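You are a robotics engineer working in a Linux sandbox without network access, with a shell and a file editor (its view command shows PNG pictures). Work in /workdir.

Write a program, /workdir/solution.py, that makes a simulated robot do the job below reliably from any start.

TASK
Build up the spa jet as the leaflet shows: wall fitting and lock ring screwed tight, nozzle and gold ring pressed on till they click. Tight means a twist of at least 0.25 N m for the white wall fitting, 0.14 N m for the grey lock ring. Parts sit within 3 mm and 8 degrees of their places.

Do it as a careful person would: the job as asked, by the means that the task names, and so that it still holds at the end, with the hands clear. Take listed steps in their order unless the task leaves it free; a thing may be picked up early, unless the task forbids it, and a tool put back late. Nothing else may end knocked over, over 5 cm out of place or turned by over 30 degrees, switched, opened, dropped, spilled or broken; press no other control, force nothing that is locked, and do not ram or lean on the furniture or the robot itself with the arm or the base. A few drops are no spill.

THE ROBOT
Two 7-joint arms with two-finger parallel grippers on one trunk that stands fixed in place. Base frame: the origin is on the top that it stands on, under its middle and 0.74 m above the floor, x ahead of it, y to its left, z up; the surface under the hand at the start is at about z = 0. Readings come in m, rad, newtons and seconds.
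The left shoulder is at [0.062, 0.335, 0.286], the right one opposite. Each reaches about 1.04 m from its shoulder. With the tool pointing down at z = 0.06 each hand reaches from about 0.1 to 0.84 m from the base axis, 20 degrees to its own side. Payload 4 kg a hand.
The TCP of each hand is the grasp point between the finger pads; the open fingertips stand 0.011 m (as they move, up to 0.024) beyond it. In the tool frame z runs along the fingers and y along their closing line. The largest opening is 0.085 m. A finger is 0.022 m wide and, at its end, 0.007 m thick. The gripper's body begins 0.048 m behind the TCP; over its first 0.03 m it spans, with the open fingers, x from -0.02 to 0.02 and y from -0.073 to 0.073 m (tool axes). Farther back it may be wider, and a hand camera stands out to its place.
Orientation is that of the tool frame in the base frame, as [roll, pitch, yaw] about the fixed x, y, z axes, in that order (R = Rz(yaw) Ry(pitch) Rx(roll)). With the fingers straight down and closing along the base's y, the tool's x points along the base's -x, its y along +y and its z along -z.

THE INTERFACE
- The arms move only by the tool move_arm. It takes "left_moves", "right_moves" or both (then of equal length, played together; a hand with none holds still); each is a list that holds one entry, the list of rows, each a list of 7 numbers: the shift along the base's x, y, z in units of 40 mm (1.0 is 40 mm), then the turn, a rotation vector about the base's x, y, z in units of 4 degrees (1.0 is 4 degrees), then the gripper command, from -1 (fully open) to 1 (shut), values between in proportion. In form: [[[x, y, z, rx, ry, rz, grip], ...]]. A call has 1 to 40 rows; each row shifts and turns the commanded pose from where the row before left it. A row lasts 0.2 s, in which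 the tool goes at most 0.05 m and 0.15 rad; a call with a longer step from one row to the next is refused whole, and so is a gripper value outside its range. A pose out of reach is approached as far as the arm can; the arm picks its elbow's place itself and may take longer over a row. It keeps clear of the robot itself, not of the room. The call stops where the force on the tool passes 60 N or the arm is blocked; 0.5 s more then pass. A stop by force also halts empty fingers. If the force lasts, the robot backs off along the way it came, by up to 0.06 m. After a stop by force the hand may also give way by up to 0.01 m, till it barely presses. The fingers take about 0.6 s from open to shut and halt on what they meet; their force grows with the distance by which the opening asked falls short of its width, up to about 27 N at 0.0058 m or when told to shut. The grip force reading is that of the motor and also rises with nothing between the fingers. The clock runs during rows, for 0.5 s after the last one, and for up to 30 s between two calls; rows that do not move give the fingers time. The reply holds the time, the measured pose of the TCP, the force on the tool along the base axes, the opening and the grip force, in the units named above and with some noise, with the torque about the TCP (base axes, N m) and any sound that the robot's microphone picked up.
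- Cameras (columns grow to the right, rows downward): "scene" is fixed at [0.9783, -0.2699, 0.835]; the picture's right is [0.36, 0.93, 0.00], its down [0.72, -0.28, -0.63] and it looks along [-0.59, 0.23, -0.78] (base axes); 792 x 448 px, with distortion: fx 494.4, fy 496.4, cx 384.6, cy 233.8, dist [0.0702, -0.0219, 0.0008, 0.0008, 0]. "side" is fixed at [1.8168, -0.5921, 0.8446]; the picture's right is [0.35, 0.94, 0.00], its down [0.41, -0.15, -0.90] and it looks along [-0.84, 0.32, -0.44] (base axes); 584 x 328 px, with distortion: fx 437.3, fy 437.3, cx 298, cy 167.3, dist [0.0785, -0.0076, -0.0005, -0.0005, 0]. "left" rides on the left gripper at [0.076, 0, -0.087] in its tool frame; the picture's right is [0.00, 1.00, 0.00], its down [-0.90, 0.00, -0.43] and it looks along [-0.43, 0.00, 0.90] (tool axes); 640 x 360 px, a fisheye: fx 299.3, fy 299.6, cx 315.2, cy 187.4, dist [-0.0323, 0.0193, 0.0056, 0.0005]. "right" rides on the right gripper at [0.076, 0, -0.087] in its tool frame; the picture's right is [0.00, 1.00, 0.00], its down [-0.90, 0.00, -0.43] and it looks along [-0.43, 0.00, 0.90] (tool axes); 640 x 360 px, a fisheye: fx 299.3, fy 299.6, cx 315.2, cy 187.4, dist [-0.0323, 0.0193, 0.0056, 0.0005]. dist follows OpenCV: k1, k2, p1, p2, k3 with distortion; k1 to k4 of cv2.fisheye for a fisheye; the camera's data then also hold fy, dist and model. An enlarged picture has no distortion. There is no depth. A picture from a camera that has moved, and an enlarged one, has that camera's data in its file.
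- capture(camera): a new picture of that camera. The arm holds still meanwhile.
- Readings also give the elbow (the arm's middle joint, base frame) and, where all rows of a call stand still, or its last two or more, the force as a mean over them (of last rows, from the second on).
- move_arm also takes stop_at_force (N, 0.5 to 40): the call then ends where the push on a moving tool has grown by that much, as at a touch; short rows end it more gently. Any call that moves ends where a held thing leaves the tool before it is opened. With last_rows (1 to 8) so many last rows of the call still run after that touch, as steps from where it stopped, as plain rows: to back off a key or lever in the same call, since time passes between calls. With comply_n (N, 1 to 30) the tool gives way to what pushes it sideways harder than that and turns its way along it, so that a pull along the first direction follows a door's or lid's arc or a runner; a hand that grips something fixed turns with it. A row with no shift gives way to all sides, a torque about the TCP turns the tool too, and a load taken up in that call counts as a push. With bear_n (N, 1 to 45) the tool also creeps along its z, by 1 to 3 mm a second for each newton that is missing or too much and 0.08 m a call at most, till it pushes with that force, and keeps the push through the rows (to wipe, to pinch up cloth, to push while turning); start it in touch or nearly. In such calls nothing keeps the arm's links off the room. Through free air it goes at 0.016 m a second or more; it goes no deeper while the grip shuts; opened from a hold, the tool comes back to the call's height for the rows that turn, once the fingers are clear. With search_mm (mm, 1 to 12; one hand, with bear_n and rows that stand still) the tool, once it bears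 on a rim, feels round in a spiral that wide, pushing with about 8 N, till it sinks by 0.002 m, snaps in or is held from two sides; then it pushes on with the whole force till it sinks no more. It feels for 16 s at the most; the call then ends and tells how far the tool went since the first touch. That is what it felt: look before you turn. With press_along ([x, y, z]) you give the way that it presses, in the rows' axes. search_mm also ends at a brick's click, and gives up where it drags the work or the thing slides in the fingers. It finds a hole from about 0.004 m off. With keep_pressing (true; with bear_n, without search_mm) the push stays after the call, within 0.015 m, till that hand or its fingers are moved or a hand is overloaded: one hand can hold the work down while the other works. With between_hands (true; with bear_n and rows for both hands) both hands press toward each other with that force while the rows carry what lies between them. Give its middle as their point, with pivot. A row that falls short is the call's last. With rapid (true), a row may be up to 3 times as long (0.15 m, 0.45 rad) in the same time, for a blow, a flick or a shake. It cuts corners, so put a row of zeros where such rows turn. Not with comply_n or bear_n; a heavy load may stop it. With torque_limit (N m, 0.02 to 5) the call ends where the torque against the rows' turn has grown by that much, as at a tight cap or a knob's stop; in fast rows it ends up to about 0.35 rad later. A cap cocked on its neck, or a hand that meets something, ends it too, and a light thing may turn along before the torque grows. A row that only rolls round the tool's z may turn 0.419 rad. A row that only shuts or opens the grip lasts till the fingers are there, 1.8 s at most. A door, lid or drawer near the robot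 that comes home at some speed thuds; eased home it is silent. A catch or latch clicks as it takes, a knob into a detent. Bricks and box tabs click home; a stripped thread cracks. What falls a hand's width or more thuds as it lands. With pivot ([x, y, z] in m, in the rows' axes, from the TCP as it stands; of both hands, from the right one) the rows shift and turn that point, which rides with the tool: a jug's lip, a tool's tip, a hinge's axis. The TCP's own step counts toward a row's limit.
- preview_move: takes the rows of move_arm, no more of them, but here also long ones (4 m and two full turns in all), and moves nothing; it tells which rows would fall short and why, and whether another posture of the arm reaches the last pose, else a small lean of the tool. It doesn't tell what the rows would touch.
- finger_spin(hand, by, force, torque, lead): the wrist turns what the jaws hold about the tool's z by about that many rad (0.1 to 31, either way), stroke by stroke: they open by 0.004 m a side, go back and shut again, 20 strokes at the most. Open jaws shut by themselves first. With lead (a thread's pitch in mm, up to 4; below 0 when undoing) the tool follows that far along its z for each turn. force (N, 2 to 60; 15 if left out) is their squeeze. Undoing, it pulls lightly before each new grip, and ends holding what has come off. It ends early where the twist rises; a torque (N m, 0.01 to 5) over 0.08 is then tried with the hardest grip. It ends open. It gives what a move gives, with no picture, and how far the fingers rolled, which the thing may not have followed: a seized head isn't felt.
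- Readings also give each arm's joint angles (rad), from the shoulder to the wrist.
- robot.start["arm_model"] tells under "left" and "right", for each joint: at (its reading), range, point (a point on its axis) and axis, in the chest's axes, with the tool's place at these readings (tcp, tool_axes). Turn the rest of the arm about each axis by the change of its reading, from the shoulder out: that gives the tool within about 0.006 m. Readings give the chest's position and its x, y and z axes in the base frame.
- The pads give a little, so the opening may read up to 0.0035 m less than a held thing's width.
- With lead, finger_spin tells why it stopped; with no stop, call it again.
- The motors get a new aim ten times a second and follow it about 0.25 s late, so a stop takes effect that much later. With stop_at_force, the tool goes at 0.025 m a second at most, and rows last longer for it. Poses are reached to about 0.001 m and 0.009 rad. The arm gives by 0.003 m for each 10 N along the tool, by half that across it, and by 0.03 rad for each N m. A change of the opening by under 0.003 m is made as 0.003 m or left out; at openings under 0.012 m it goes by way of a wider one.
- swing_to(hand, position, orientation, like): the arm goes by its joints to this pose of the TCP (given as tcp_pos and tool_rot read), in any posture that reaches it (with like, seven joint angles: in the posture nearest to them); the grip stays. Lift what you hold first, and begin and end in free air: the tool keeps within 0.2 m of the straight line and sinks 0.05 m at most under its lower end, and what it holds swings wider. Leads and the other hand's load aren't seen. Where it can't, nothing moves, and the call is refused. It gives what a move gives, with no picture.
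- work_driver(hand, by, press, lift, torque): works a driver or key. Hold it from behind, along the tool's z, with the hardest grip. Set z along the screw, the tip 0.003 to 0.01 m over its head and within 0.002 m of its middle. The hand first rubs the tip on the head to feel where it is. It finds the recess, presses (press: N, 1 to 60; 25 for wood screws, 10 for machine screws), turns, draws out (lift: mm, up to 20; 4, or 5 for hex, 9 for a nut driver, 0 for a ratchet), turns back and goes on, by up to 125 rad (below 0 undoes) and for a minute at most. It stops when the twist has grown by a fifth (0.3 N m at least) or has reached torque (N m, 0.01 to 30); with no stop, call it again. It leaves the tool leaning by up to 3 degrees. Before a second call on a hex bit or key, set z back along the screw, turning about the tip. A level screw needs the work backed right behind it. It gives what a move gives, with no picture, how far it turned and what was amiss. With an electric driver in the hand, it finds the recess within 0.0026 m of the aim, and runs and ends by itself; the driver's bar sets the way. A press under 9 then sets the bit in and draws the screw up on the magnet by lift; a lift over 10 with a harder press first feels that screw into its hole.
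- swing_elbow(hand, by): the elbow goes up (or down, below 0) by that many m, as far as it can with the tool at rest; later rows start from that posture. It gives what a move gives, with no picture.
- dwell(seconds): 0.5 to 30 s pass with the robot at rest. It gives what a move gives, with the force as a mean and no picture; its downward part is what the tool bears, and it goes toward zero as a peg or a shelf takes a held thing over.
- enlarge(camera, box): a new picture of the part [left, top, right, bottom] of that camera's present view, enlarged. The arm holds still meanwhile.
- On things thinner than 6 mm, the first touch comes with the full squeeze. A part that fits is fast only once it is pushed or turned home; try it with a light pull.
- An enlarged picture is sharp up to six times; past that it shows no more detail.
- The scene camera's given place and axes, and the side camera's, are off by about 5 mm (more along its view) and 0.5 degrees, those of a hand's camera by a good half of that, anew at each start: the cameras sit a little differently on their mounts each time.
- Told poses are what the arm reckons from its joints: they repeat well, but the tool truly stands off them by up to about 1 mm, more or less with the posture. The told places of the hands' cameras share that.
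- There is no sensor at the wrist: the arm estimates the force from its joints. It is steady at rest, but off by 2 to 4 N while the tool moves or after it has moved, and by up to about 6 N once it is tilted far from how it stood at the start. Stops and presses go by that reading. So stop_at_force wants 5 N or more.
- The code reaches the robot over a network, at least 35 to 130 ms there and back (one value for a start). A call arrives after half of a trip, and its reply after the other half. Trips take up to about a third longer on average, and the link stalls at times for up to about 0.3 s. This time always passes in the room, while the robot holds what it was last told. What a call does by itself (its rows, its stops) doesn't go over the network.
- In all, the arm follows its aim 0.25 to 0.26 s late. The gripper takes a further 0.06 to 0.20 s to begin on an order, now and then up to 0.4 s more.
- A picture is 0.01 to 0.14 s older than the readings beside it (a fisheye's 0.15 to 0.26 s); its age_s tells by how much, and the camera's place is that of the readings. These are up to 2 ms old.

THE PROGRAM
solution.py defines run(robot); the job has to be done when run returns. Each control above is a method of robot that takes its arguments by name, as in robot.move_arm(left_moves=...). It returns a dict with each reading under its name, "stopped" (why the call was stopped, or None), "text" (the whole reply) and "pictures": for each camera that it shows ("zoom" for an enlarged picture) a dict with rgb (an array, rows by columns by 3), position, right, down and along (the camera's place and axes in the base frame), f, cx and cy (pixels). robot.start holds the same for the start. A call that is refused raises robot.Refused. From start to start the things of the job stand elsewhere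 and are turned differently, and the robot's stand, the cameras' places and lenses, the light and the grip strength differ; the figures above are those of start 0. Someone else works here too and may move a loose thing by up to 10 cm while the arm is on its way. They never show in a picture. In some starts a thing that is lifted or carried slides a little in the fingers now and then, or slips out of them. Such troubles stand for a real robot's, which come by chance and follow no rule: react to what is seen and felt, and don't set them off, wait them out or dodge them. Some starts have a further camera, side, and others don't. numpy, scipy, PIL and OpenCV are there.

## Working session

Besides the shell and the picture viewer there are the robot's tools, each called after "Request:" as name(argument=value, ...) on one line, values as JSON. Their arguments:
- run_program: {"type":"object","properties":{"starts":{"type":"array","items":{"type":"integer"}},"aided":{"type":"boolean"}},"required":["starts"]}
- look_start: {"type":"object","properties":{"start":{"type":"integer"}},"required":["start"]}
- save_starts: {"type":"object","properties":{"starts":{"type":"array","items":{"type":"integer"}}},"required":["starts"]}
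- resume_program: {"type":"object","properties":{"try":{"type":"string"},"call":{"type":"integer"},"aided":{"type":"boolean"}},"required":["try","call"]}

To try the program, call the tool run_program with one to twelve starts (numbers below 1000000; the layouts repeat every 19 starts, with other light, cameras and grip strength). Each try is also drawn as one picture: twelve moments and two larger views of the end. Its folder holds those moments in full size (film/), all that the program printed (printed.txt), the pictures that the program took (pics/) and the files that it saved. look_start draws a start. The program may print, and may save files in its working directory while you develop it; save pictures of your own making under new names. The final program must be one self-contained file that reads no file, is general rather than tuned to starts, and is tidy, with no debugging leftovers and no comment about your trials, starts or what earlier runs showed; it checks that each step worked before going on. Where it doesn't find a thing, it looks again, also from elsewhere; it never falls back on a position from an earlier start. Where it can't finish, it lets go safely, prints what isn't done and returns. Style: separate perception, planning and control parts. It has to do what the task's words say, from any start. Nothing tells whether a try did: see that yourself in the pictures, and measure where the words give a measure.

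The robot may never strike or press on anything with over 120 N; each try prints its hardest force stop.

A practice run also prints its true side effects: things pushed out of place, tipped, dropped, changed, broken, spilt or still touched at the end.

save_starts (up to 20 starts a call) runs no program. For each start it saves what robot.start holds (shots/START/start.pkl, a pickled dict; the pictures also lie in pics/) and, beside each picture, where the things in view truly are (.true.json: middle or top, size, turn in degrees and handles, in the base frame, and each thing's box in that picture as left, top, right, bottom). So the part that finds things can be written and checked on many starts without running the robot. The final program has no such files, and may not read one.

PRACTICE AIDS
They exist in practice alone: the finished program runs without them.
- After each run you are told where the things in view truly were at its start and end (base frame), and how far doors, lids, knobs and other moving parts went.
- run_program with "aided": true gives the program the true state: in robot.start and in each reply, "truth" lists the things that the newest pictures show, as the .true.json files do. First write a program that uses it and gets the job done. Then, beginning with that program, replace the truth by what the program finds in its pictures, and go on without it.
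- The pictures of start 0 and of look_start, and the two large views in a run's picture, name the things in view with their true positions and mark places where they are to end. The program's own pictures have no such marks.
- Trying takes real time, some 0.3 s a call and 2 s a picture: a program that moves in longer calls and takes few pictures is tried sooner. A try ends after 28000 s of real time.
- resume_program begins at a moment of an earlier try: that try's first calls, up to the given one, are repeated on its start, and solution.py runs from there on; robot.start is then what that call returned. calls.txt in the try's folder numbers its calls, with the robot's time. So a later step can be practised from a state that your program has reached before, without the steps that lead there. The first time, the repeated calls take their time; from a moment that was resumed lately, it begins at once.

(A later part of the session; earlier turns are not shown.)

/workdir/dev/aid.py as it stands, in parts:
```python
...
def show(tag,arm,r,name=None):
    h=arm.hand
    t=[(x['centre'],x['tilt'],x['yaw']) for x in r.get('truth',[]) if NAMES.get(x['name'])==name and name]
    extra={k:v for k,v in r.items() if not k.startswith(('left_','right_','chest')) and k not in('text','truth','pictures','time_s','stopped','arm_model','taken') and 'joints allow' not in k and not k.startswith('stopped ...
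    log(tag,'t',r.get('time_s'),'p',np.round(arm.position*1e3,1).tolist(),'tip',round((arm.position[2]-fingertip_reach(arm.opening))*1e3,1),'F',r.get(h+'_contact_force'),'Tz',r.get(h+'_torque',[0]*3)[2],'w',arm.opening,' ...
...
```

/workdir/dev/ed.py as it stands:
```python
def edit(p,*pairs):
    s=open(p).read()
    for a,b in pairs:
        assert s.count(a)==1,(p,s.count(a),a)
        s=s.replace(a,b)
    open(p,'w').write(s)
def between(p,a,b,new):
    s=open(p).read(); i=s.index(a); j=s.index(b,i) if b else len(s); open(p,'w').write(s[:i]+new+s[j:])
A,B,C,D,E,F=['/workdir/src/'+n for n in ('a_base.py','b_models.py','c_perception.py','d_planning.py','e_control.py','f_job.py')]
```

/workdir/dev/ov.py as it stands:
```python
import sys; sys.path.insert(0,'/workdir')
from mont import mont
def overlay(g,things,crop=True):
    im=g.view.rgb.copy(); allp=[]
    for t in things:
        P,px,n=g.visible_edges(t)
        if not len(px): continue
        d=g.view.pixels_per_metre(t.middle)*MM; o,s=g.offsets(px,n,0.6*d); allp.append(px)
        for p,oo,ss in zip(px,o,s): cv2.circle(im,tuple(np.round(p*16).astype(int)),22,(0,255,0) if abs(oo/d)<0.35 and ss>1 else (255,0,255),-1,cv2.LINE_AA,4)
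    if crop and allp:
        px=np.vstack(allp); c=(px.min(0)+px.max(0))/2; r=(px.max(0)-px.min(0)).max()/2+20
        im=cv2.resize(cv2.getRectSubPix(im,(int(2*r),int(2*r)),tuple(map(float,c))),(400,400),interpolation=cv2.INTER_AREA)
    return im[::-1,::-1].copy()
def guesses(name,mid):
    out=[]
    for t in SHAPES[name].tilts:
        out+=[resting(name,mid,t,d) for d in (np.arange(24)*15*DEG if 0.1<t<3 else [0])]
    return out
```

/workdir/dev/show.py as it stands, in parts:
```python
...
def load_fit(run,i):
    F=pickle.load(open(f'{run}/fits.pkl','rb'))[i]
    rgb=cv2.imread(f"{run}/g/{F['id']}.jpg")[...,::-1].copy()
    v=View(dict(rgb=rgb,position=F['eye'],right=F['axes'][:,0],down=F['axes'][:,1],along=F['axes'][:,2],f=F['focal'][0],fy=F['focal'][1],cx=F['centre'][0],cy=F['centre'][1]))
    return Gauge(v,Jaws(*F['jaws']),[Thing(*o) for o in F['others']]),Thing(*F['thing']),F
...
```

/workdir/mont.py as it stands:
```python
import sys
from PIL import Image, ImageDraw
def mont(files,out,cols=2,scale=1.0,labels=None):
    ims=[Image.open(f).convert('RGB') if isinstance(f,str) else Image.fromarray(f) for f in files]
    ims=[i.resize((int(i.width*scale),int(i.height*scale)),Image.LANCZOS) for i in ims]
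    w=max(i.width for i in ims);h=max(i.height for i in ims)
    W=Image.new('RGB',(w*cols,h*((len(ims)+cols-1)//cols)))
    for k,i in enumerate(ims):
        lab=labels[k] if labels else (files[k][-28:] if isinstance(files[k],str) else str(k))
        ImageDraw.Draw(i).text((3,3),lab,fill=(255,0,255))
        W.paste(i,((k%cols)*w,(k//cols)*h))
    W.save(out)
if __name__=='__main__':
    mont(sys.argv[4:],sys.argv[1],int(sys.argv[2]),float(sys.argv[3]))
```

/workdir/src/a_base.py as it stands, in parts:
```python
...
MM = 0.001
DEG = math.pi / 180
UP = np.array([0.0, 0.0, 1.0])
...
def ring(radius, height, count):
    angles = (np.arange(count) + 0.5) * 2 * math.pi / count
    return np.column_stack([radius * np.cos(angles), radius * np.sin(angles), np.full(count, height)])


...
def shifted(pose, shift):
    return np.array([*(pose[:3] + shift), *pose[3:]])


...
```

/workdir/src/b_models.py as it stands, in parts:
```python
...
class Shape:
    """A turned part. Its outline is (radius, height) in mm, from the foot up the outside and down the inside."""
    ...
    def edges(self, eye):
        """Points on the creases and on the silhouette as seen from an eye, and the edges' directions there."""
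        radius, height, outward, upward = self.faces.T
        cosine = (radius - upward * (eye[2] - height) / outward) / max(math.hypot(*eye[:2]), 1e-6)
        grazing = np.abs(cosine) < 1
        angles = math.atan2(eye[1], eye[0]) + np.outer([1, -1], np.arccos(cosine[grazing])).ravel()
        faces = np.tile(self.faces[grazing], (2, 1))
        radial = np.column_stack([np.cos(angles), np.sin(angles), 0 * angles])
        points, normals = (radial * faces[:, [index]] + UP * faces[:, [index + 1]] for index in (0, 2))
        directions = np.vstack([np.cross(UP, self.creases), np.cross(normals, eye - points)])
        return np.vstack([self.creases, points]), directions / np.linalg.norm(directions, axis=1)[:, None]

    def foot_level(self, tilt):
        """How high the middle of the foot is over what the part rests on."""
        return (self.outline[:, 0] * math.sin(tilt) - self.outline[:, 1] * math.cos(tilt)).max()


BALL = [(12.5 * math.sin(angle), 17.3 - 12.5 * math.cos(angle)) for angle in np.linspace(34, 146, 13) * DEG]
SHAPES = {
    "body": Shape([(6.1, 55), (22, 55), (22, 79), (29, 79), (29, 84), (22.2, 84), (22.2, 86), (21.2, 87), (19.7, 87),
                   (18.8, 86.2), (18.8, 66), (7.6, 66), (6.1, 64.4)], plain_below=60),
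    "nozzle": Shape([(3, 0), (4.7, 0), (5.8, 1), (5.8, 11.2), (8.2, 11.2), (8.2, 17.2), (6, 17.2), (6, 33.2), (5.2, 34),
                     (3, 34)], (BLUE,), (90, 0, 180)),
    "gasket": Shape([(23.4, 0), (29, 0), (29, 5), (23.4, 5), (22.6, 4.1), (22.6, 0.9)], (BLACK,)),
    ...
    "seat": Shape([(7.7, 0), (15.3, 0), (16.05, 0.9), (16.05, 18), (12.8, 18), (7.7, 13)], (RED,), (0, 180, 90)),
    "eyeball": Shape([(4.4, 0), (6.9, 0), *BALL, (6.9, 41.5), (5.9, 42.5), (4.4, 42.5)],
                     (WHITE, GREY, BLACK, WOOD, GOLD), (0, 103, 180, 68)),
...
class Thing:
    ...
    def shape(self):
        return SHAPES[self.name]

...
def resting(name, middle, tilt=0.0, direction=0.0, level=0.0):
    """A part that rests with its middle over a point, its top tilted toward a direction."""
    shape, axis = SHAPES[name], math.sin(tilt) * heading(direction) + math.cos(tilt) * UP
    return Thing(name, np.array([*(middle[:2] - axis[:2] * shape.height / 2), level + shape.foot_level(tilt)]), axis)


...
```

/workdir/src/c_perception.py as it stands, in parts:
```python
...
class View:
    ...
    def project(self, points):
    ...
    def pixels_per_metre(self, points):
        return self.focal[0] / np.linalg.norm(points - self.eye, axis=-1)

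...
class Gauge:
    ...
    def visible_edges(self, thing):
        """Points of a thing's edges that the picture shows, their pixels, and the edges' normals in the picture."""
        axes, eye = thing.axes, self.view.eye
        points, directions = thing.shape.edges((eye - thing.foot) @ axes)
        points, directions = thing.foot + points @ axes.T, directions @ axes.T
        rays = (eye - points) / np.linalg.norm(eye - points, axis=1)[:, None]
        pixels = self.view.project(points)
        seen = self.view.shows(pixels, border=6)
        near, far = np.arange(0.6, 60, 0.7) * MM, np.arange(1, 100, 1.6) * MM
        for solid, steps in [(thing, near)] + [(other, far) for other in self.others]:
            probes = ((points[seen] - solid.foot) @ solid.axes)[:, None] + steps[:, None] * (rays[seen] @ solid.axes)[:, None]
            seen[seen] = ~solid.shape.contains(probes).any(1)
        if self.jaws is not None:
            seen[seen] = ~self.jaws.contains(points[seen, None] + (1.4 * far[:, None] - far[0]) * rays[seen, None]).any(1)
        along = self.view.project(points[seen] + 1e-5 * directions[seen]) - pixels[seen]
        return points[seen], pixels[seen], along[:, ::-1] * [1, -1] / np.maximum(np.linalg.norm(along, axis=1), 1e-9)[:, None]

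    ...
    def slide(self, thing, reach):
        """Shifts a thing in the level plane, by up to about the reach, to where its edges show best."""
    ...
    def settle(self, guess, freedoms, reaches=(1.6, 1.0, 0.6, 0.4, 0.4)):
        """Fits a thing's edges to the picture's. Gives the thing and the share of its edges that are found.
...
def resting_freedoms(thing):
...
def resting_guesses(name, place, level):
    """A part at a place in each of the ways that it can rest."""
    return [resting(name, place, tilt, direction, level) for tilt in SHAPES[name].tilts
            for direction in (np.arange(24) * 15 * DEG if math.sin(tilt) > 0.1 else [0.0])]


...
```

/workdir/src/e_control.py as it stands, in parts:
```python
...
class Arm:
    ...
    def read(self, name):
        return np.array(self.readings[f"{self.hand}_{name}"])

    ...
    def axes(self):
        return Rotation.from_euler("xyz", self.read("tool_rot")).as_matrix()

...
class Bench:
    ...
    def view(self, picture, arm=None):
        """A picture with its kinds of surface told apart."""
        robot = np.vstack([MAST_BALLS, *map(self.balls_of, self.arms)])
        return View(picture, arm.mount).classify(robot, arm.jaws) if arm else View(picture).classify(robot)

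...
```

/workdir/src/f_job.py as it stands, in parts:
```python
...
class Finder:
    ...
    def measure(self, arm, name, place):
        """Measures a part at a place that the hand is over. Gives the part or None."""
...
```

```bash
cd /workdir && cat dev/show.py dev/sim.py dev/base.py; grep -n "eyeball" runs/029_start12/log.txt | cut -c1-170 | head -60
```

```text
"""python3 dev/show.py RUN out.png fit... : overlays of saved fits"""
import sys,pickle,glob
sys.path.insert(0,'/workdir')
exec(''.join(open(f).read() for f in sorted(glob.glob('/workdir/src/[a-z]_*.py'))))
exec(open('/workdir/dev/ov.py').read())
def load_fit(run,i):
    F=pickle.load(open(f'{run}/fits.pkl','rb'))[i]
    rgb=cv2.imread(f"{run}/g/{F['id']}.jpg")[...,::-1].copy()
    v=View(dict(rgb=rgb,position=F['eye'],right=F['axes'][:,0],down=F['axes'][:,1],along=F['axes'][:,2],f=F['focal'][0],fy=F['focal'][1],cx=F['centre'][0],cy=F['centre'][1]))
    return Gauge(v,Jaws(*F['jaws']),[Thing(*o) for o in F['others']]),Thing(*F['thing']),F
if __name__=='__main__':
    run=glob.glob(f'/workdir/runs/{sys.argv[1]}*')[0]; ims=[];labs=[]
    for a in sys.argv[3:]:
        full=a.endswith('f'); i=int(a.rstrip('f')); g,t,F=load_fit(run,i); im=overlay(g,[t],not full)
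        if full: im=cv2.resize(im,None,fx=400/max(im.shape),fy=400/max(im.shape),interpolation=cv2.INTER_AREA)
        ims.append(im); labs.append(f"{i} {t.name} q{F['q']:.2f} t{F['t']}")
    mont(ims,sys.argv[2],min(4,len(ims)),1.0,labs)
"""offline planning test: python3 dev/sim.py mode first last"""
exec(open('/workdir/dev/base.py').read())
class FG:
    def measure(s,g,*a,**k): return g[0],0.95
    def choose(s,g,*a,**k): return g[0],0.95
Arm.gauge=lambda s,*a,**k: FG()
Arm.enlarged=None
EV=[]
def _locate(s,name):
    t=s.scene.things[name]; s.hover(t.middle,0.075,[]); return t
Finder.locate=_locate
def _grip(s,arm,thing,pose,width):
    arm.move(pose); arm.set_opening(width); arm.held,arm.held_quality=arm.in_tool(thing),0.9
    EV.append(f"{arm.hand[0]}{pose[4]/DEG:.0f}{'e' if abs(arm.held.axis[1])>0.7 else ''}")
Handler.grip=_grip
_lg=Handler.let_go_below
def _let(s,arm):
    n=arm.held.name; _lg(s,arm); t=s.scene.things[n]; s.scene.things[n]=resting(n,t.middle,t.resting_tilt if not(n=='gold' and t.tilt<85*DEG) else 0,t.direction); EV.append(f"->{t.middle[0]:.2f},{t.middle[1]:.2f}")
Handler.let_go_below=_let
Arm.feel_down=lambda s,d,f=5: s.move(shifted(s.pose,-max(0,d-0.009)*UP))
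def setup(n):
    st=load_start(n); B=Builder(Fake(st)); B.finder.read_start_pictures(); fill_scene(B.scene,st['truth'])
    for a in B.bench.arms: a.body_axis=np.array([*B.scene.body[:2],0]); B.bench.park(a)
    return B
def carry(B,name):
    arm=B.handler.fetch(name); top=B.scene.stack_top
    B.bench.go([arm],[[pose_at(arm.body_axis+(top+gap)*UP,yaw,upright_lean(arm.held),arm.held.foot) for gap in (0.018,0.011)] for yaw in YAWS])
    arm.set_opening(0.07); B.scene.stack.append(Thing(name,SEATS[name][0]*UP))
def random_thing(B,name,rng,mode):
    t=B.scene.things.pop(name); S=B.scene
    for _ in range(1000):
        if mode=='moved': p=t.middle+0.1*math.sqrt(rng.random())*heading(rng.uniform(0,7)); tilt=t.resting_tilt
        else:
            p=t.middle+rng.uniform(0.2,1.1)*(np.array([*S.body[:2],0])-t.middle)+rng.normal(0,0.03,3)
            tilt=rng.choice(SHAPES[name].tilts) if rng.random()<0.3 else {'nozzle':98*DEG,'eyeball':103*DEG}.get(name,0)
        n=resting(name,p,tilt,rng.uniform(0,7) if mode!='moved' else t.direction)
        b=held_balls(n)
        if S.room(b).min()>(0.004 if mode=='moved' else -0.003) and gap_to_balls(b,np.vstack([MAST_BALLS]+[c.column_balls() for c in B.bench.planner.chains.values()])).min()>0.005 and S.room(np.array([*n.middle,0.]))>0: break
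    S.things[name]=n
if __name__=='__main__':
  mode=sys.argv[1]; seed=int(sys.argv[4]) if len(sys.argv)>4 else 0; bad=tot=0
  for n in range(int(sys.argv[2]),int(sys.argv[3])):
    B=setup(n); rng=np.random.default_rng(n+100*seed); t0=time.time(); out=[]
    for name in PARTS:
        EV.clear(); tot+=1
        if mode!='plain': random_thing(B,name,rng,mode)
        t=B.scene.things[name]
        try: carry(B,name); out+=[f"{name}:{' '.join(EV)}"] if len(EV)>(3 if t.tilt>0.3 else 1) else []
        except Trouble as e:
            bad+=1; rel=(t.middle-[*B.scene.body[:2],0])@turn(B.scene.body[2]*UP)
            print(f"  FAIL {n} {name} at{np.round(t.middle[:2],3)} rel{np.round(rel[:2],3)} tilt{t.tilt/DEG:.0f} dir{wrap(t.direction-B.scene.body[2])/DEG:.0f} {EV} {e}")
            for a in B.bench.arms: a.set_opening(0.07)
            B.scene.things.pop(name,None); B.scene.stack.append(Thing(name,SEATS[name][0]*UP))
    if mode=='plain': print(n,f'{time.time()-t0:.0f}s',*out,flush=True)
  print(mode,'bad',bad,'of',tot)
import sys,glob,json,pickle,time
sys.path.insert(0,'/workdir')
exec(''.join(open(f).read() for f in sorted(glob.glob('/workdir/src/[a-z]_*.py'))))
exec(open('/workdir/dev/fake.py').read())
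NAMES={'black gasket':'gasket','red ball seat':'seat','silver eyeball':'eyeball','blue nozzle':'nozzle','white wall fitting':'fitting','grey lock ring':'lock','gold face ring':'gold'}
def thing_from(t):
    n=NAMES[t['name']]; c=np.array(t['centre']); y=t['yaw']*DEG; tl=t['tilt']*DEG
    ax=np.array([math.cos(y)*math.sin(tl),math.sin(y)*math.sin(tl),math.cos(tl)])
    return Thing(n,c-ax*SHAPES[n].height/2,ax)
def fill_scene(s,truth):
    T={t['name']:t for t in truth}
    b=T['jet parts block']; a=b['yaw']*DEG
    s.block=np.array([*b['centre'][:2],a+math.pi/2]); s.body=np.array([*(np.array(b['centre'])+0.19*heading(a))[:2],a])
    l=T['spa jet leaflet']; s.leaflet=np.array([*l['centre'][:2],l['yaw']*DEG+math.pi/2])
    s.wall=np.array([*(s.body[:2]+0.466*heading(a+math.pi/2)[:2]),a+math.pi/2])
    g=T.get('gasket rest',T['black gasket']); s.rest=np.array([*g['centre'][:2],g['yaw']*DEG])
    s.things={NAMES[n]:thing_from(t) for n,t in T.items() if n in NAMES}
2:  19.4 #11   survey body[ 0.494 -0.018  0.   ] seat[803.5 -14.5] nozzle[199.6 -230.7] gold[619.0 74.0] gasket[166.8 -47.7] fitting[215.5 93.4] lock[723.1 -86.5] eyeball
82: 384.5 #185 add =========== eyeball
84: 387.7 #188    measure g43/48 eyeball foot[362.2 -124.6 0.2] tilt0.0 err[0.2 -0.6 0.4] ttilt0 q0.95
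85: 391.4 #191    measure g44/49 eyeball foot[362.5 -124.4 0.3] tilt0.0 err[0.5 -0.4 0.5] ttilt0 q0.94
86: 397.2 #197    measure g45/50 eyeball foot[362.3 -124.6 0.0] tilt0.0 err[0.3 -0.6 0.3] ttilt0 q0.91
87: 399.1 #200    measure g46/51 eyeball foot[362.5 -125.7 0.3] tilt2.3 err[-0.3 -0.8 0.6] ttilt1 q0.88
90: 402.9 #202   !! check_hold Trouble the eyeball slipped out of the fingers
91: 402.9 #202 add =========== eyeball
92: 406.0 #205    choose7 g47/52 eyeball foot[499.9 -17.4 101.5] tilt0.7 err[74.2 195.7 110.7] ttilt103 q0.46 moved [-0.5 0.1 0.3]
93: 406.0 #205    measure g47/53 eyeball foot[500.9 -20.5 94.2] tilt19.5 err[74.6 199.6 102.3] ttilt103 q0.65
97: 433.1 #218    measure g48/54 eyeball foot[428.9 -193.2 17.7] tilt106.5 err[-1.6 -0.1 -0.3] ttilt103 q0.58
98: 433.1 #218    measure g48/55 eyeball foot[424.9 -212.2 26.9] tilt27.2 err[-9.9 -3.4 33.8] ttilt103 q0.73
99: 438.0 #221    measure g49/56 eyeball foot[419.0 -214.5 26.0] tilt29.9 err[-16.7 -5.7 32.4] ttilt103 q0.73
100: 438.0 #221   !! confirm Trouble the eyeball has been moved
101: 438.0 #221 add =========== eyeball
103: 441.3 #225    measure g50/57 eyeball foot[415.9 -215.4 42.5] tilt180.0 err[-10.1 -2.4 9.2] ttilt103 q0.57
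104: 441.3 #225    measure g50/58 eyeball foot[408.2 -219.4 55.7] tilt154.9 err[-9.8 -2.2 24.4] ttilt103 q0.79
105: 446.8 #228    measure g51/59 eyeball foot[413.0 -224.5 52.0] tilt158.9 err[-6.7 -7.2 20.2] ttilt103 q0.56
106: 446.8 #228   !! confirm Trouble the eyeball has been moved
107: 446.8 #228 add =========== eyeball
109: 450.5 #232    measure g52/60 eyeball foot[416.1 -215.5 42.6] tilt180.0 err[-9.9 -2.5 9.3] ttilt103 q0.58
110: 450.5 #232    measure g52/61 eyeball foot[407.4 -220.3 58.6] tilt164.4 err[-14.5 -3.3 26.1] ttilt103 q0.74
111: 456.3 #235    measure g53/62 eyeball foot[414.0 -221.2 60.7] tilt164.9 err[-7.6 -4.8 28.2] ttilt103 q0.56
112: 456.3 #235   !! confirm Trouble the eyeball has been moved
113: 456.3 #235 add =========== eyeball
115: 460.4 #239    measure g54/63 eyeball foot[417.4 -215.6 0.1] tilt0.0 err[-8.6 -2.6 9.3] ttilt103 q0.57
116: 460.4 #239    measure g54/64 eyeball foot[407.4 -219.8 55.8] tilt150.8 err[-9.3 -2.1 25.2] ttilt103 q0.76
117: 466.4 #242    measure g55/65 eyeball foot[411.7 -227.1 49.8] tilt151.8 err[-6.0 -8.5 19.1] ttilt103 q0.52
118: 466.4 #242   !! confirm Trouble the eyeball has been moved
119: 466.4 #242 add =========== eyeball
121: 470.1 #246    measure g56/66 eyeball foot[416.2 -215.4 42.4] tilt180.0 err[-9.8 -2.4 9.2] ttilt103 q0.56
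122: 470.1 #246    measure g56/67 eyeball foot[408.2 -219.5 56.9] tilt155.5 err[-9.9 -2.5 25.5] ttilt103 q0.71
123: 475.8 #249    measure g57/68 eyeball foot[412.3 -224.4 60.7] tilt148.2 err[-4.3 -5.3 30.6] ttilt103 q0.54
124: 475.8 #249   !! confirm Trouble the eyeball has been moved
125: 475.8 #249 add =========== eyeball
127: 479.7 #253    measure g58/69 eyeball foot[424.6 -192.3 16.9] tilt105.4 err[-1.6 0.2 -0.7] ttilt103 q0.61
128: 479.7 #253    measure g58/70 eyeball foot[410.6 -219.2 52.3] tilt150.8 err[-9.2 2.1 21.8] ttilt103 q0.67
130: 488.4 #256    measure g59/71 eyeball foot[426.7 -192.8 16.6] tilt104.1 err[-0.5 -0.4 -0.6] ttilt103 q0.67
131: 488.4 #256    measure g59/72 eyeball foot[450.5 -196.4 78.5] tilt152.2 err[15.9 11.5 47.7] ttilt103 q0.80
132: 494.1 #259    measure g60/73 eyeball foot[447.6 -197.6 74.4] tilt145.1 err[10.6 10.1 45.0] ttilt103 q0.57
133: 494.1 #259   !! confirm Trouble the eyeball has been moved
134: 494.1 #259 add =========== eyeball
136: 497.8 #263    measure g61/74 eyeball foot[426.9 -192.9 16.8] tilt104.2 err[-0.1 -0.5 -0.5] ttilt103 q0.58
137: 497.8 #263    measure g61/75 eyeball foot[443.6 -200.3 53.6] tilt153.6 err[10.5 6.4 22.5] ttilt103 q0.78
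138: 503.2 #266    measure g62/76 eyeball foot[442.8 -196.2 53.4] tilt155.8 err[10.3 11.0 22.1] ttilt103 q0.60
139: 503.2 #266   !! confirm Trouble the eyeball has been moved
```

```bash
cd /workdir && python3 dev/show.py 029_start12 v/a.png 54 55 57 58 69 71 72 74 && cat dev/ov.py
```

```text
import sys; sys.path.insert(0,'/workdir')
from mont import mont
def overlay(g,things,crop=True):
    im=g.view.rgb.copy(); allp=[]
    for t in things:
        P,px,n=g.visible_edges(t)
        if not len(px): continue
        d=g.view.pixels_per_metre(t.middle)*MM; o,s=g.offsets(px,n,0.6*d); allp.append(px)
        for p,oo,ss in zip(px,o,s): cv2.circle(im,tuple(np.round(p*16).astype(int)),22,(0,255,0) if abs(oo/d)<0.35 and ss>1 else (255,0,255),-1,cv2.LINE_AA,4)
    if crop and allp:
        px=np.vstack(allp); c=(px.min(0)+px.max(0))/2; r=(px.max(0)-px.min(0)).max()/2+20
        im=cv2.resize(cv2.getRectSubPix(im,(int(2*r),int(2*r)),tuple(map(float,c))),(400,400),interpolation=cv2.INTER_AREA)
    return im[::-1,::-1].copy()
def guesses(name,mid):
    out=[]
    for t in SHAPES[name].tilts:
        out+=[resting(name,mid,t,d) for d in (np.arange(24)*15*DEG if 0.1<t<3 else [0])]
    return out
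```

View /workdir/v/a.png

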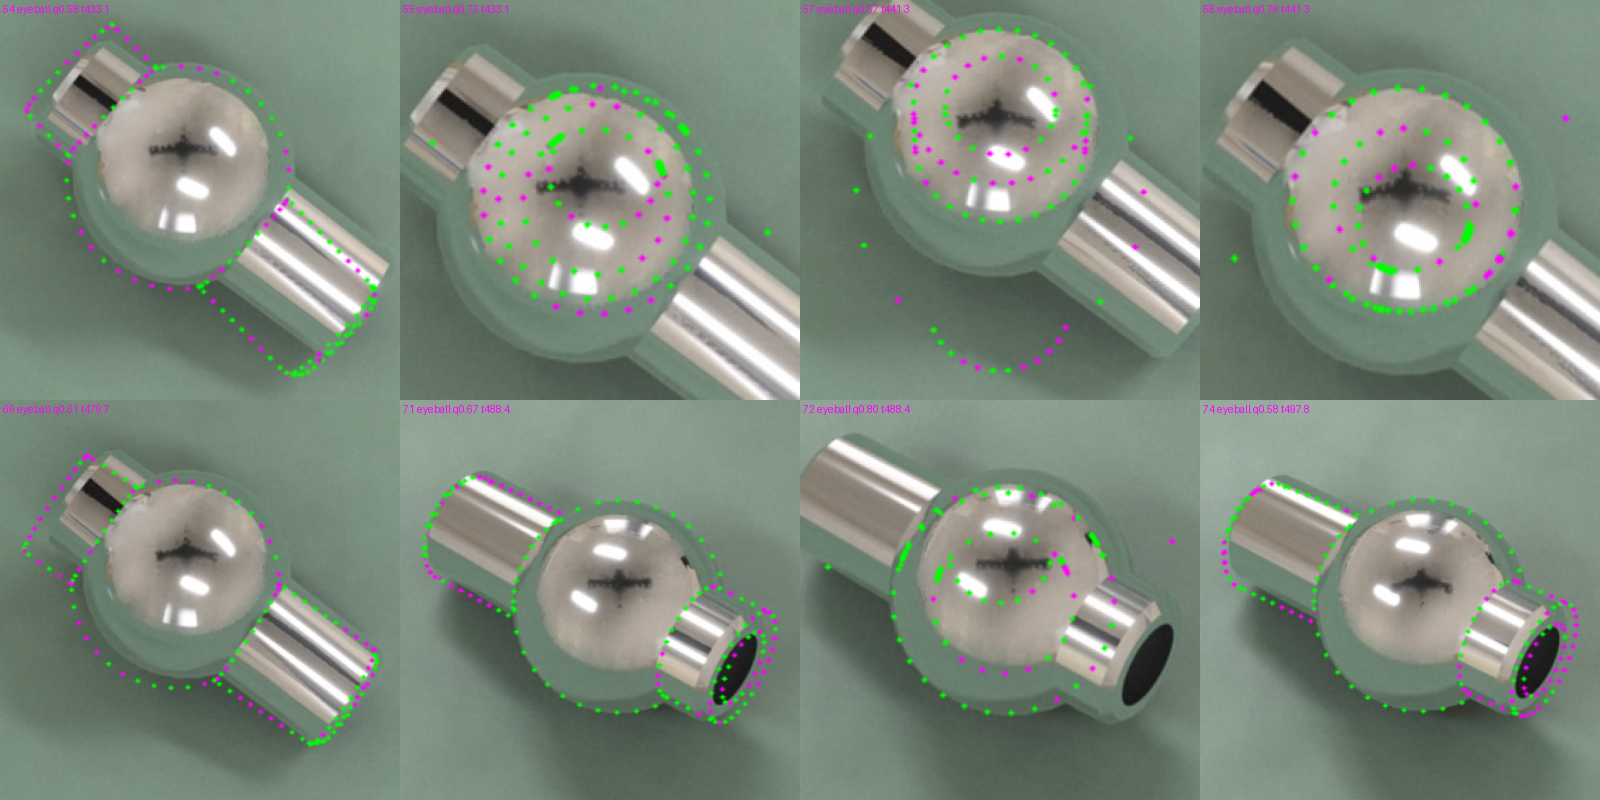

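```bash
cd /workdir && cat > dev/t_eye.py <<'EOF'
exec(open('/workdir/dev/show.py').read().split("if __name__")[0])
run='/workdir/runs/029_start12'
F=pickle.load(open(f'{run}/fits.pkl','rb'))
ims=[]
for i in (54,69,71,74):
    g,t,f=load_fit(run,i)
    c=g.view.project(t.middle); r=g.view.pixels_per_metre(t.middle)*0.026
    im=cv2.resize(cv2.getRectSubPix(g.view.rgb,(int(2*r),int(2*r)),tuple(map(float,c))),(700,700),interpolation=cv2.INTER_CUBIC)
    ims.append(im); print(g.view.pixels_per_metre(t.middle)*MM,g.view.rgb.shape)
mont(ims,'v/a.png',2,1.0,['']*4)
EOF
python3 dev/t_eye.py; python3 - <<'EOF'
import json,glob
for f in sorted(glob.glob('/workdir/shots/12/pics/*scene*.true.json'))[:1]:
    d=json.load(open(f))
    for t in (d if isinstance(d,list) else d.get('things',d)):
        print(t)
EOF
```

```text
7.066066714264318 (640, 640, 3)
7.047102171617282 (640, 640, 3)
6.851518704167889 (640, 640, 3)
6.966613639777645 (640, 640, 3)
{'name': 'black gasket', 'centre': [0.167, -0.046, 0.011], 'size': [0.058, 0.058, 0.005], 'yaw': -28.0, 'tilt': 0, 'foot_top_z': [0.008, 0.013], 'box': [331, 150, 354, 169]}
{'name': 'red ball seat', 'centre': [0.798, -0.011, 0.009], 'size': [0.032, 0.032, 0.018], 'yaw': -94.0, 'tilt': 0, 'foot_top_z': [0.0, 0.018], 'box': [450, 394, 469, 416]}
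{'name': 'silver eyeball', 'centre': [0.362, -0.124, 0.021], 'size': [0.025, 0.025, 0.042], 'yaw': -141.0, 'tilt': 0, 'foot_top_z': [0.0, 0.042], 'box': [328, 221, 339, 235]}
{'name': 'blue nozzle', 'centre': [0.198, -0.23, 0.009], 'size': [0.017, 0.017, 0.034], 'yaw': -58.0, 'tilt': 90, 'foot_top_z': [0.0, 0.017], 'box': [269, 185, 278, 195]}
{'name': 'white wall fitting', 'centre': [0.217, 0.095, 0.018], 'size': [0.057, 0.057, 0.035], 'yaw': -106.0, 'tilt': 0, 'foot_top_z': [0.0, 0.035], 'box': [391, 148, 414, 168]}
{'name': 'grey lock ring', 'centre': [0.72, -0.084, 0.015], 'size': [0.05, 0.05, 0.029], 'yaw': -158.0, 'tilt': 0, 'foot_top_z': [0.0, 0.029], 'box': [393, 359, 420, 392]}
{'name': 'gold face ring', 'centre': [0.618, 0.075, 0.009], 'size': [0.058, 0.058, 0.018], 'yaw': -73.0, 'tilt': 0, 'foot_top_z': [0.0, 0.018], 'box': [447, 289, 476, 318]}
{'name': 'spa jet leaflet', 'centre': [0.532, 0.286, 0.133], 'size': [0.42, 0.193, 0.265], 'yaw': 12.0, 'tilt': 0, 'foot_top_z': [0.0, 0.265], 'box': [443, 87, 696, 344]}
{'name': 'jet parts block', 'centre': [0.31, -0.016, 0.008], 'size': [0.06, 0.14, 0.015], 'yaw': 0.0, 'tilt': 0, 'foot_top_z': [0.0, 0.015], 'box': [339, 182, 404, 220]}
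```

View /workdir/v/a.png

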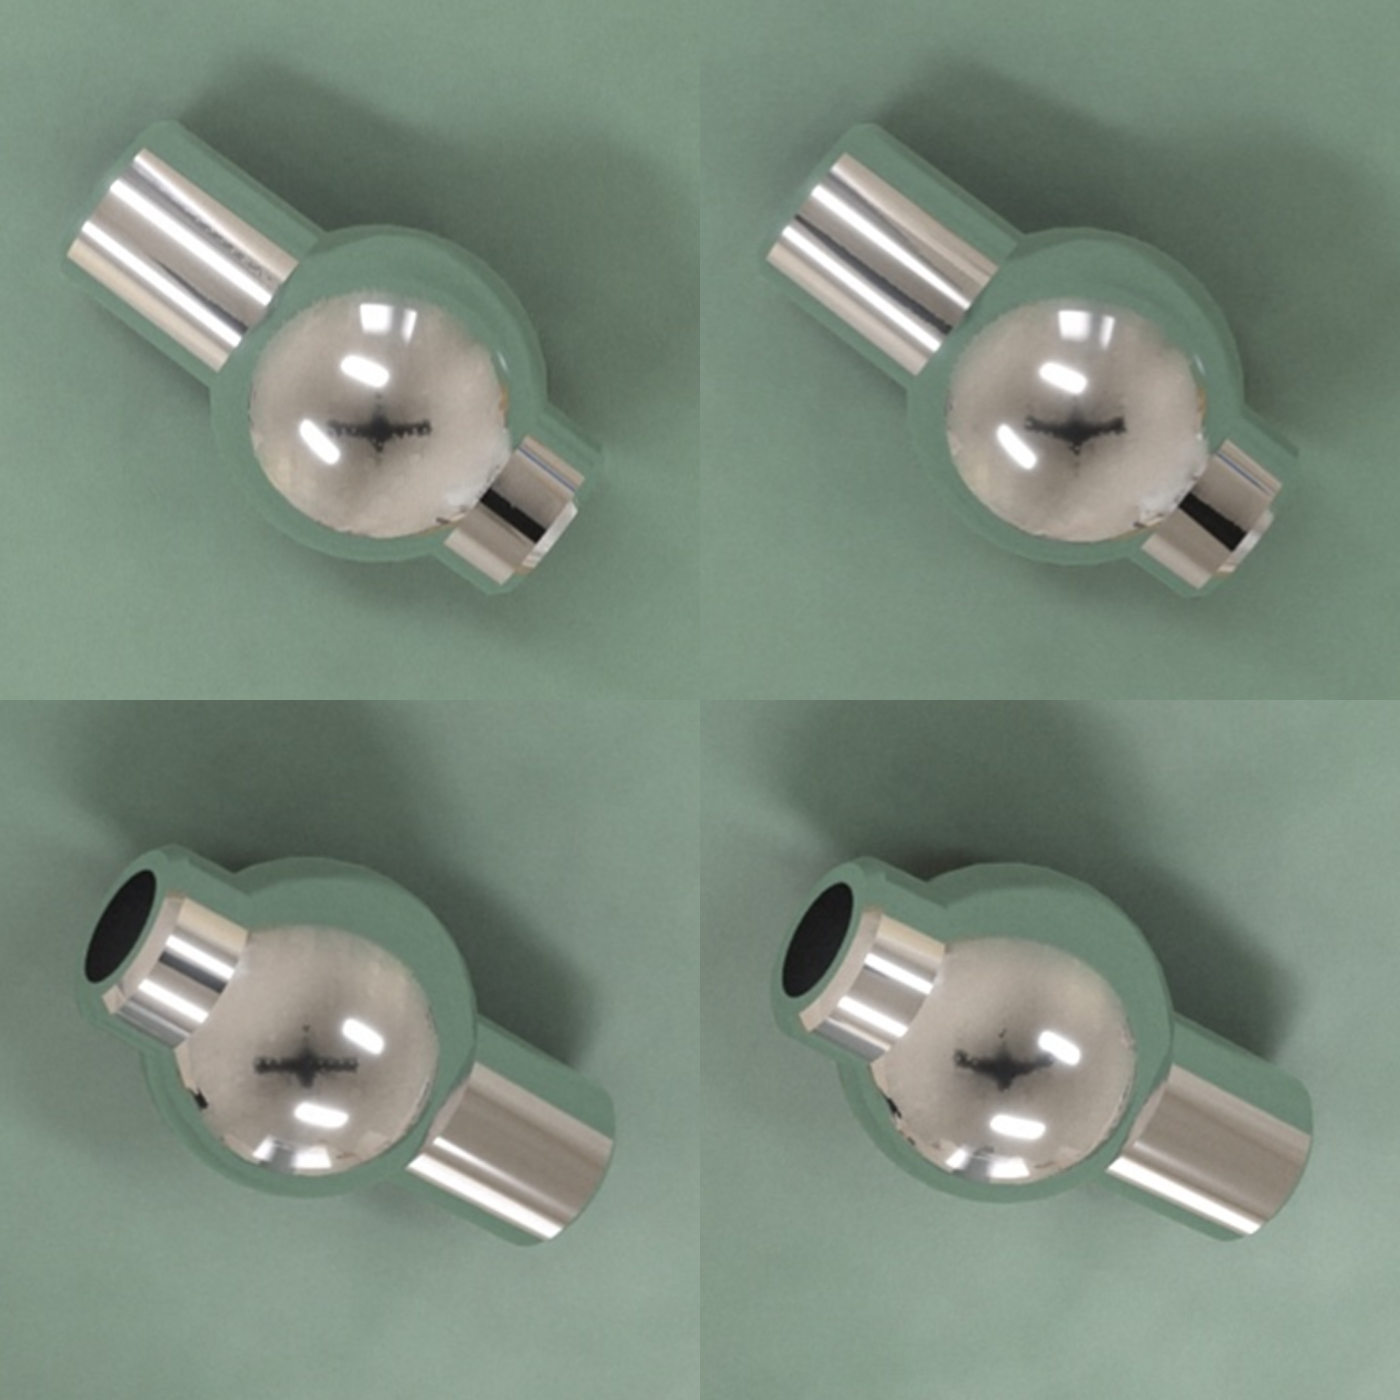

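```bash
cd /workdir && cat > dev/t_eye2.py <<'EOF'
exec(open('/workdir/dev/show.py').read().split("if __name__")[0])
import re
run='/workdir/runs/029_start12'
lying=[load_fit(run,i)[:2] for i in (54,69,71,74)]
F=pickle.load(open(f'{run}/fits.pkl','rb'))
ref=lying[3][1]
for i in (57,60,63,66): lying.append((load_fit(run,i)[0],lying[0][1]))
standing=[]
for r in sorted(glob.glob('/workdir/runs/02[69]_start*')):
    F=pickle.load(open(f'{r}/fits.pkl','rb'))
    idx=[i for i,f in enumerate(F) if f['thing'][0]=='eyeball' and f['q']>0.85][:1]
    standing+=[load_fit(r,i)[:2] for i in idx]
def model(c=1.0,h=17.3,H=42.5,r=6.9,hole=4.4,R=12.5,c2=1.0,hole2=4.4):
    a=math.asin(r/R)
    ball=[(R*math.sin(t),h-R*math.cos(t)) for t in np.linspace(a,math.pi-a,13)]
    SHAPES['eyeball']=Shape([(hole,0),(r-c,0),(r,c),*ball,(r,H-c2),(r-c2,H),(hole2,H)],SHAPES['eyeball'].colours,(0,103,180,68))
def score(**k):
    model(**k); out=[]
    for group in lying,standing:
        qs=[]
        for g,t in group:
            t=resting('eyeball',t.middle,t.resting_tilt,t.direction)
            qs.append(max(g.settle(t.shifted(np.array([dx,dy,0])*MM),resting_freedoms(t))[1] for dx,dy in ((0,0),(1,0),(-1,0),(0,1),(0,-1))))
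        out.append(np.array(qs))
    return out
if __name__=='__main__':
  np.set_printoptions(precision=2,linewidth=200)
  P=dict(c=1.0,h=17.3,H=42.5,r=6.9,hole=4.4,R=12.5,c2=1.0,hole2=4.4)
  s=score(**P); print(s); best=s[0].mean()+s[1].mean()
  for rnd in range(2):
    for k,steps in dict(hH=(-1.5,-1,-0.5,0.5),h=(-1,-0.5,-0.25,0.25,0.5),H=(-1,-0.5,-0.25,0.25),r=(-0.3,-0.15,0.15),hole=(-0.5,-0.25),hole2=(-0.5,-0.25),R=(-0.3,-0.15,0.15),c=(-0.25,0.25)).items():
        base=dict(P)
        for d in steps:
            Q=dict(base)
            for kk in (('h','H') if k=='hH' else (k,)): Q[kk]+=d
            s=score(**Q); v=s[0].mean()+s[1].mean()
            if v>best+0.002: best,P=v,Q; print(k,d,round(v,3),s[0],round(s[1].mean(),3))
  print(P)
EOF
time python3 dev/t_eye2.py
```

```text
[array([0.64, 0.75, 0.82, 0.86, 0.68, 0.66, 0.63, 0.69]), array([0.97, 0.93, 0.94, 0.95, 0.9 , 0.95, 0.95, 0.94, 0.97, 0.97])]
hH -1.5 1.67 [0.67 0.58 0.84 0.92 0.65 0.69 0.68 0.68] 0.956
hH -0.5 1.679 [0.65 0.73 0.88 0.91 0.65 0.63 0.68 0.69] 0.951
h -0.25 1.689 [0.67 0.72 0.87 0.89 0.74 0.66 0.66 0.69] 0.952
H -0.5 1.694 [0.66 0.75 0.86 0.91 0.66 0.67 0.71 0.67] 0.955
{'c': 1.0, 'h': 16.55, 'H': 41.5, 'r': 6.9, 'hole': 4.4, 'R': 12.5, 'c2': 1.0, 'hole2': 4.4}
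real	0m50.432s
user	0m49.922s
sys	0m0.142s
```

```bash
cd /workdir && cat > dev/t_eye3.py <<'EOF'
exec(open('/workdir/dev/t_eye2.py').read().split("if __name__==")[0].replace('if __name__")[0])','if __na"+"me__")[0])'))
model(h=16.8,H=42)
for g,t in lying:
    place=t.middle+np.array([0.003,-0.004,0])
    G=resting_guesses('eyeball',place,0)
    slid=sorted((g.slide(x,0.014) for x in G),key=lambda e:-e[1])
    out=[]
    for th,s in slid[:8]:
        th,_=g.slide(th,0.003); f,q=g.settle(th,resting_freedoms(th))
        ok=np.linalg.norm(f.middle-t.middle)<0.003 and f.axis@t.axis>0.95
        out.append(f"{'*' if ok else ''}{f.tilt/DEG:.0f}:s{s:.2f}q{q:.2f}")
    print(' '.join(out))
EOF
python3 dev/t_eye3.py
```

```text
*101:s0.54q0.60 *106:s0.52q0.64 180:s0.52q0.54 0:s0.51q0.59 102:s0.45q0.56 *103:s0.44q0.56 66:s0.43q0.60 68:s0.42q0.52
*103:s0.54q0.60 *103:s0.53q0.57 180:s0.52q0.54 0:s0.50q0.50 107:s0.47q0.56 103:s0.46q0.57 66:s0.42q0.53 68:s0.42q0.46
*104:s0.58q0.69 0:s0.55q0.59 180:s0.52q0.50 *100:s0.46q0.47 68:s0.45q0.50 66:s0.45q0.56 69:s0.45q0.58 99:s0.43q0.53
*104:s0.63q0.90 180:s0.53q0.61 0:s0.52q0.48 65:s0.50q0.59 69:s0.47q0.59 *103:s0.46q0.55 66:s0.45q0.50 99:s0.45q0.48
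*104:s0.54q0.60 *106:s0.53q0.60 180:s0.52q0.53 0:s0.49q0.56 102:s0.46q0.57 *105:s0.46q0.61 66:s0.43q0.42 66:s0.43q0.49
*104:s0.54q0.57 *107:s0.52q0.63 180:s0.52q0.56 0:s0.50q0.56 102:s0.46q0.50 *105:s0.46q0.62 67:s0.42q0.43 70:s0.42q0.60
*105:s0.55q0.52 *103:s0.52q0.62 180:s0.50q0.51 0:s0.49q0.48 *108:s0.47q0.63 103:s0.47q0.56 67:s0.42q0.47 65:s0.42q0.48
*105:s0.52q0.59 *104:s0.52q0.60 180:s0.51q0.59 0:s0.50q0.55 104:s0.46q0.57 *107:s0.45q0.57 71:s0.43q0.57 68:s0.42q0.39
```

```bash
cd /workdir && cat > /tmp/p1.py <<'EOF'
exec(open('/workdir/dev/ed.py').read())
edit(B,("""    def foot_level(self, tilt):""",'''    def mirror_edges(self, eye, up):
        """Points where a shiny part stops mirroring the table that it lies on, and the edges' directions there."""
        radial = ring(1.0, 0.0, 180)
        points, normals = (radial * self.faces[:, index, None, None] + UP * self.faces[:, index + 1, None, None]
                           for index in (0, 2))
        rays = (eye - points) / np.linalg.norm(eye - points, axis=2, keepdims=True)
        facing = (normals * rays).sum(2)
        skyward = 2 * facing * (normals @ up) - rays @ up > -0.03
        edge = (skyward != np.roll(skyward, 1, 1)) & (facing > 0)
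        points, normals, rays, facing = points[edge], normals[edge], rays[edge], facing[edge]
        directions = np.cross(normals, (normals @ up)[:, None] * rays + facing[:, None] * up)
        directions[np.abs(normals[:, 2]) < 0.01] = UP
        return points, directions

    def foot_level(self, tilt):'''),
("""        return np.vstack([self.creases, points]), directions / np.linalg.norm(directions, axis=1)[:, None]
""","""        return np.vstack([self.creases, points]), directions
"""),
("17.3 - 12.5 * math.cos(angle)","16.8 - 12.5 * math.cos(angle)"),
("[(4.4, 0), (6.9, 0), *BALL, (6.9, 41.5), (5.9, 42.5), (4.4, 42.5)]","[(4.4, 0), (5.9, 0), (6.9, 1), *BALL, (6.9, 41), (5.9, 42), (4.4, 42)]"))
edit(C,("""        points, directions = thing.foot + points @ axes.T, directions @ axes.T
""","""        if thing.name == "eyeball" and thing.bottom < 0.005:
            mirrored = thing.shape.mirror_edges((eye - thing.foot) @ axes, UP @ axes)
            points, directions = map(np.vstack, zip((points, directions), mirrored))
        points, directions = thing.foot + points @ axes.T, directions @ axes.T / np.linalg.norm(directions, axis=1)[:, None]
"""))
EOF
python3 /tmp/p1.py; cat >> dev/t_eye3.py <<'EOF'
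ims=[]
for g,t in lying[:4]+standing[:4]:
    f,q=g.measure(resting_guesses('eyeball',t.middle+np.array([0.003,-0.004,0]),0),0.014,resting_freedoms)
    ims.append(overlay(g,[f])); print(round(q,2),round(f.tilt/DEG),np.round((f.middle-t.middle)*1e3,1))
mont(ims,'v/a.png',4,1.0,['']*8)
EOF
python3 dev/t_eye3.py
```

```text
*104:s0.58q0.89 *105:s0.58q0.64 180:s0.52q0.51 0:s0.51q0.59 103:s0.49q0.57 70:s0.47q0.64 *108:s0.44q0.62 72:s0.42q0.61
*106:s0.58q0.66 *101:s0.57q0.85 180:s0.52q0.54 105:s0.50q0.52 0:s0.49q0.50 105:s0.47q0.62 68:s0.45q0.62 67:s0.43q0.54
*104:s0.60q0.69 0:s0.55q0.63 180:s0.52q0.52 65:s0.48q0.56 *100:s0.47q0.51 69:s0.47q0.54 103:s0.44q0.48 70:s0.42q0.49
*104:s0.64q0.87 180:s0.52q0.58 67:s0.52q0.55 0:s0.51q0.47 *103:s0.47q0.56 71:s0.45q0.54 68:s0.45q0.59 66:s0.45q0.54
*106:s0.59q0.65 *103:s0.57q0.68 180:s0.51q0.57 103:s0.50q0.56 0:s0.48q0.56 *106:s0.46q0.62 70:s0.45q0.61 68:s0.42q0.55
*106:s0.59q0.64 *103:s0.56q0.86 180:s0.51q0.57 103:s0.50q0.58 0:s0.48q0.53 *107:s0.46q0.65 69:s0.45q0.60 68:s0.43q0.51
*107:s0.60q0.64 *102:s0.57q0.82 106:s0.51q0.58 180:s0.50q0.55 0:s0.48q0.48 *106:s0.47q0.61 69:s0.44q0.47 70:s0.43q0.56
*106:s0.58q0.64 *104:s0.58q0.65 180:s0.50q0.59 104:s0.49q0.54 0:s0.49q0.55 *104:s0.45q0.55 70:s0.44q0.57 71:s0.42q0.59
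0.89 104 [ 1.6 -0.8 -0.7]
0.85 101 [ 1.6 -1.1 -0.1]
0.69 104 [ 0.3 -0.6 -0.1]
0.87 104 [-0.3 -0.5  0. ]
0.97 0 [-0.1  0.   0.2]
0.92 0 [-0.   0.1  0.2]
0.95 0 [-0.  -0.   0.3]
0.92 0 [0.1 0.  0.3]
```

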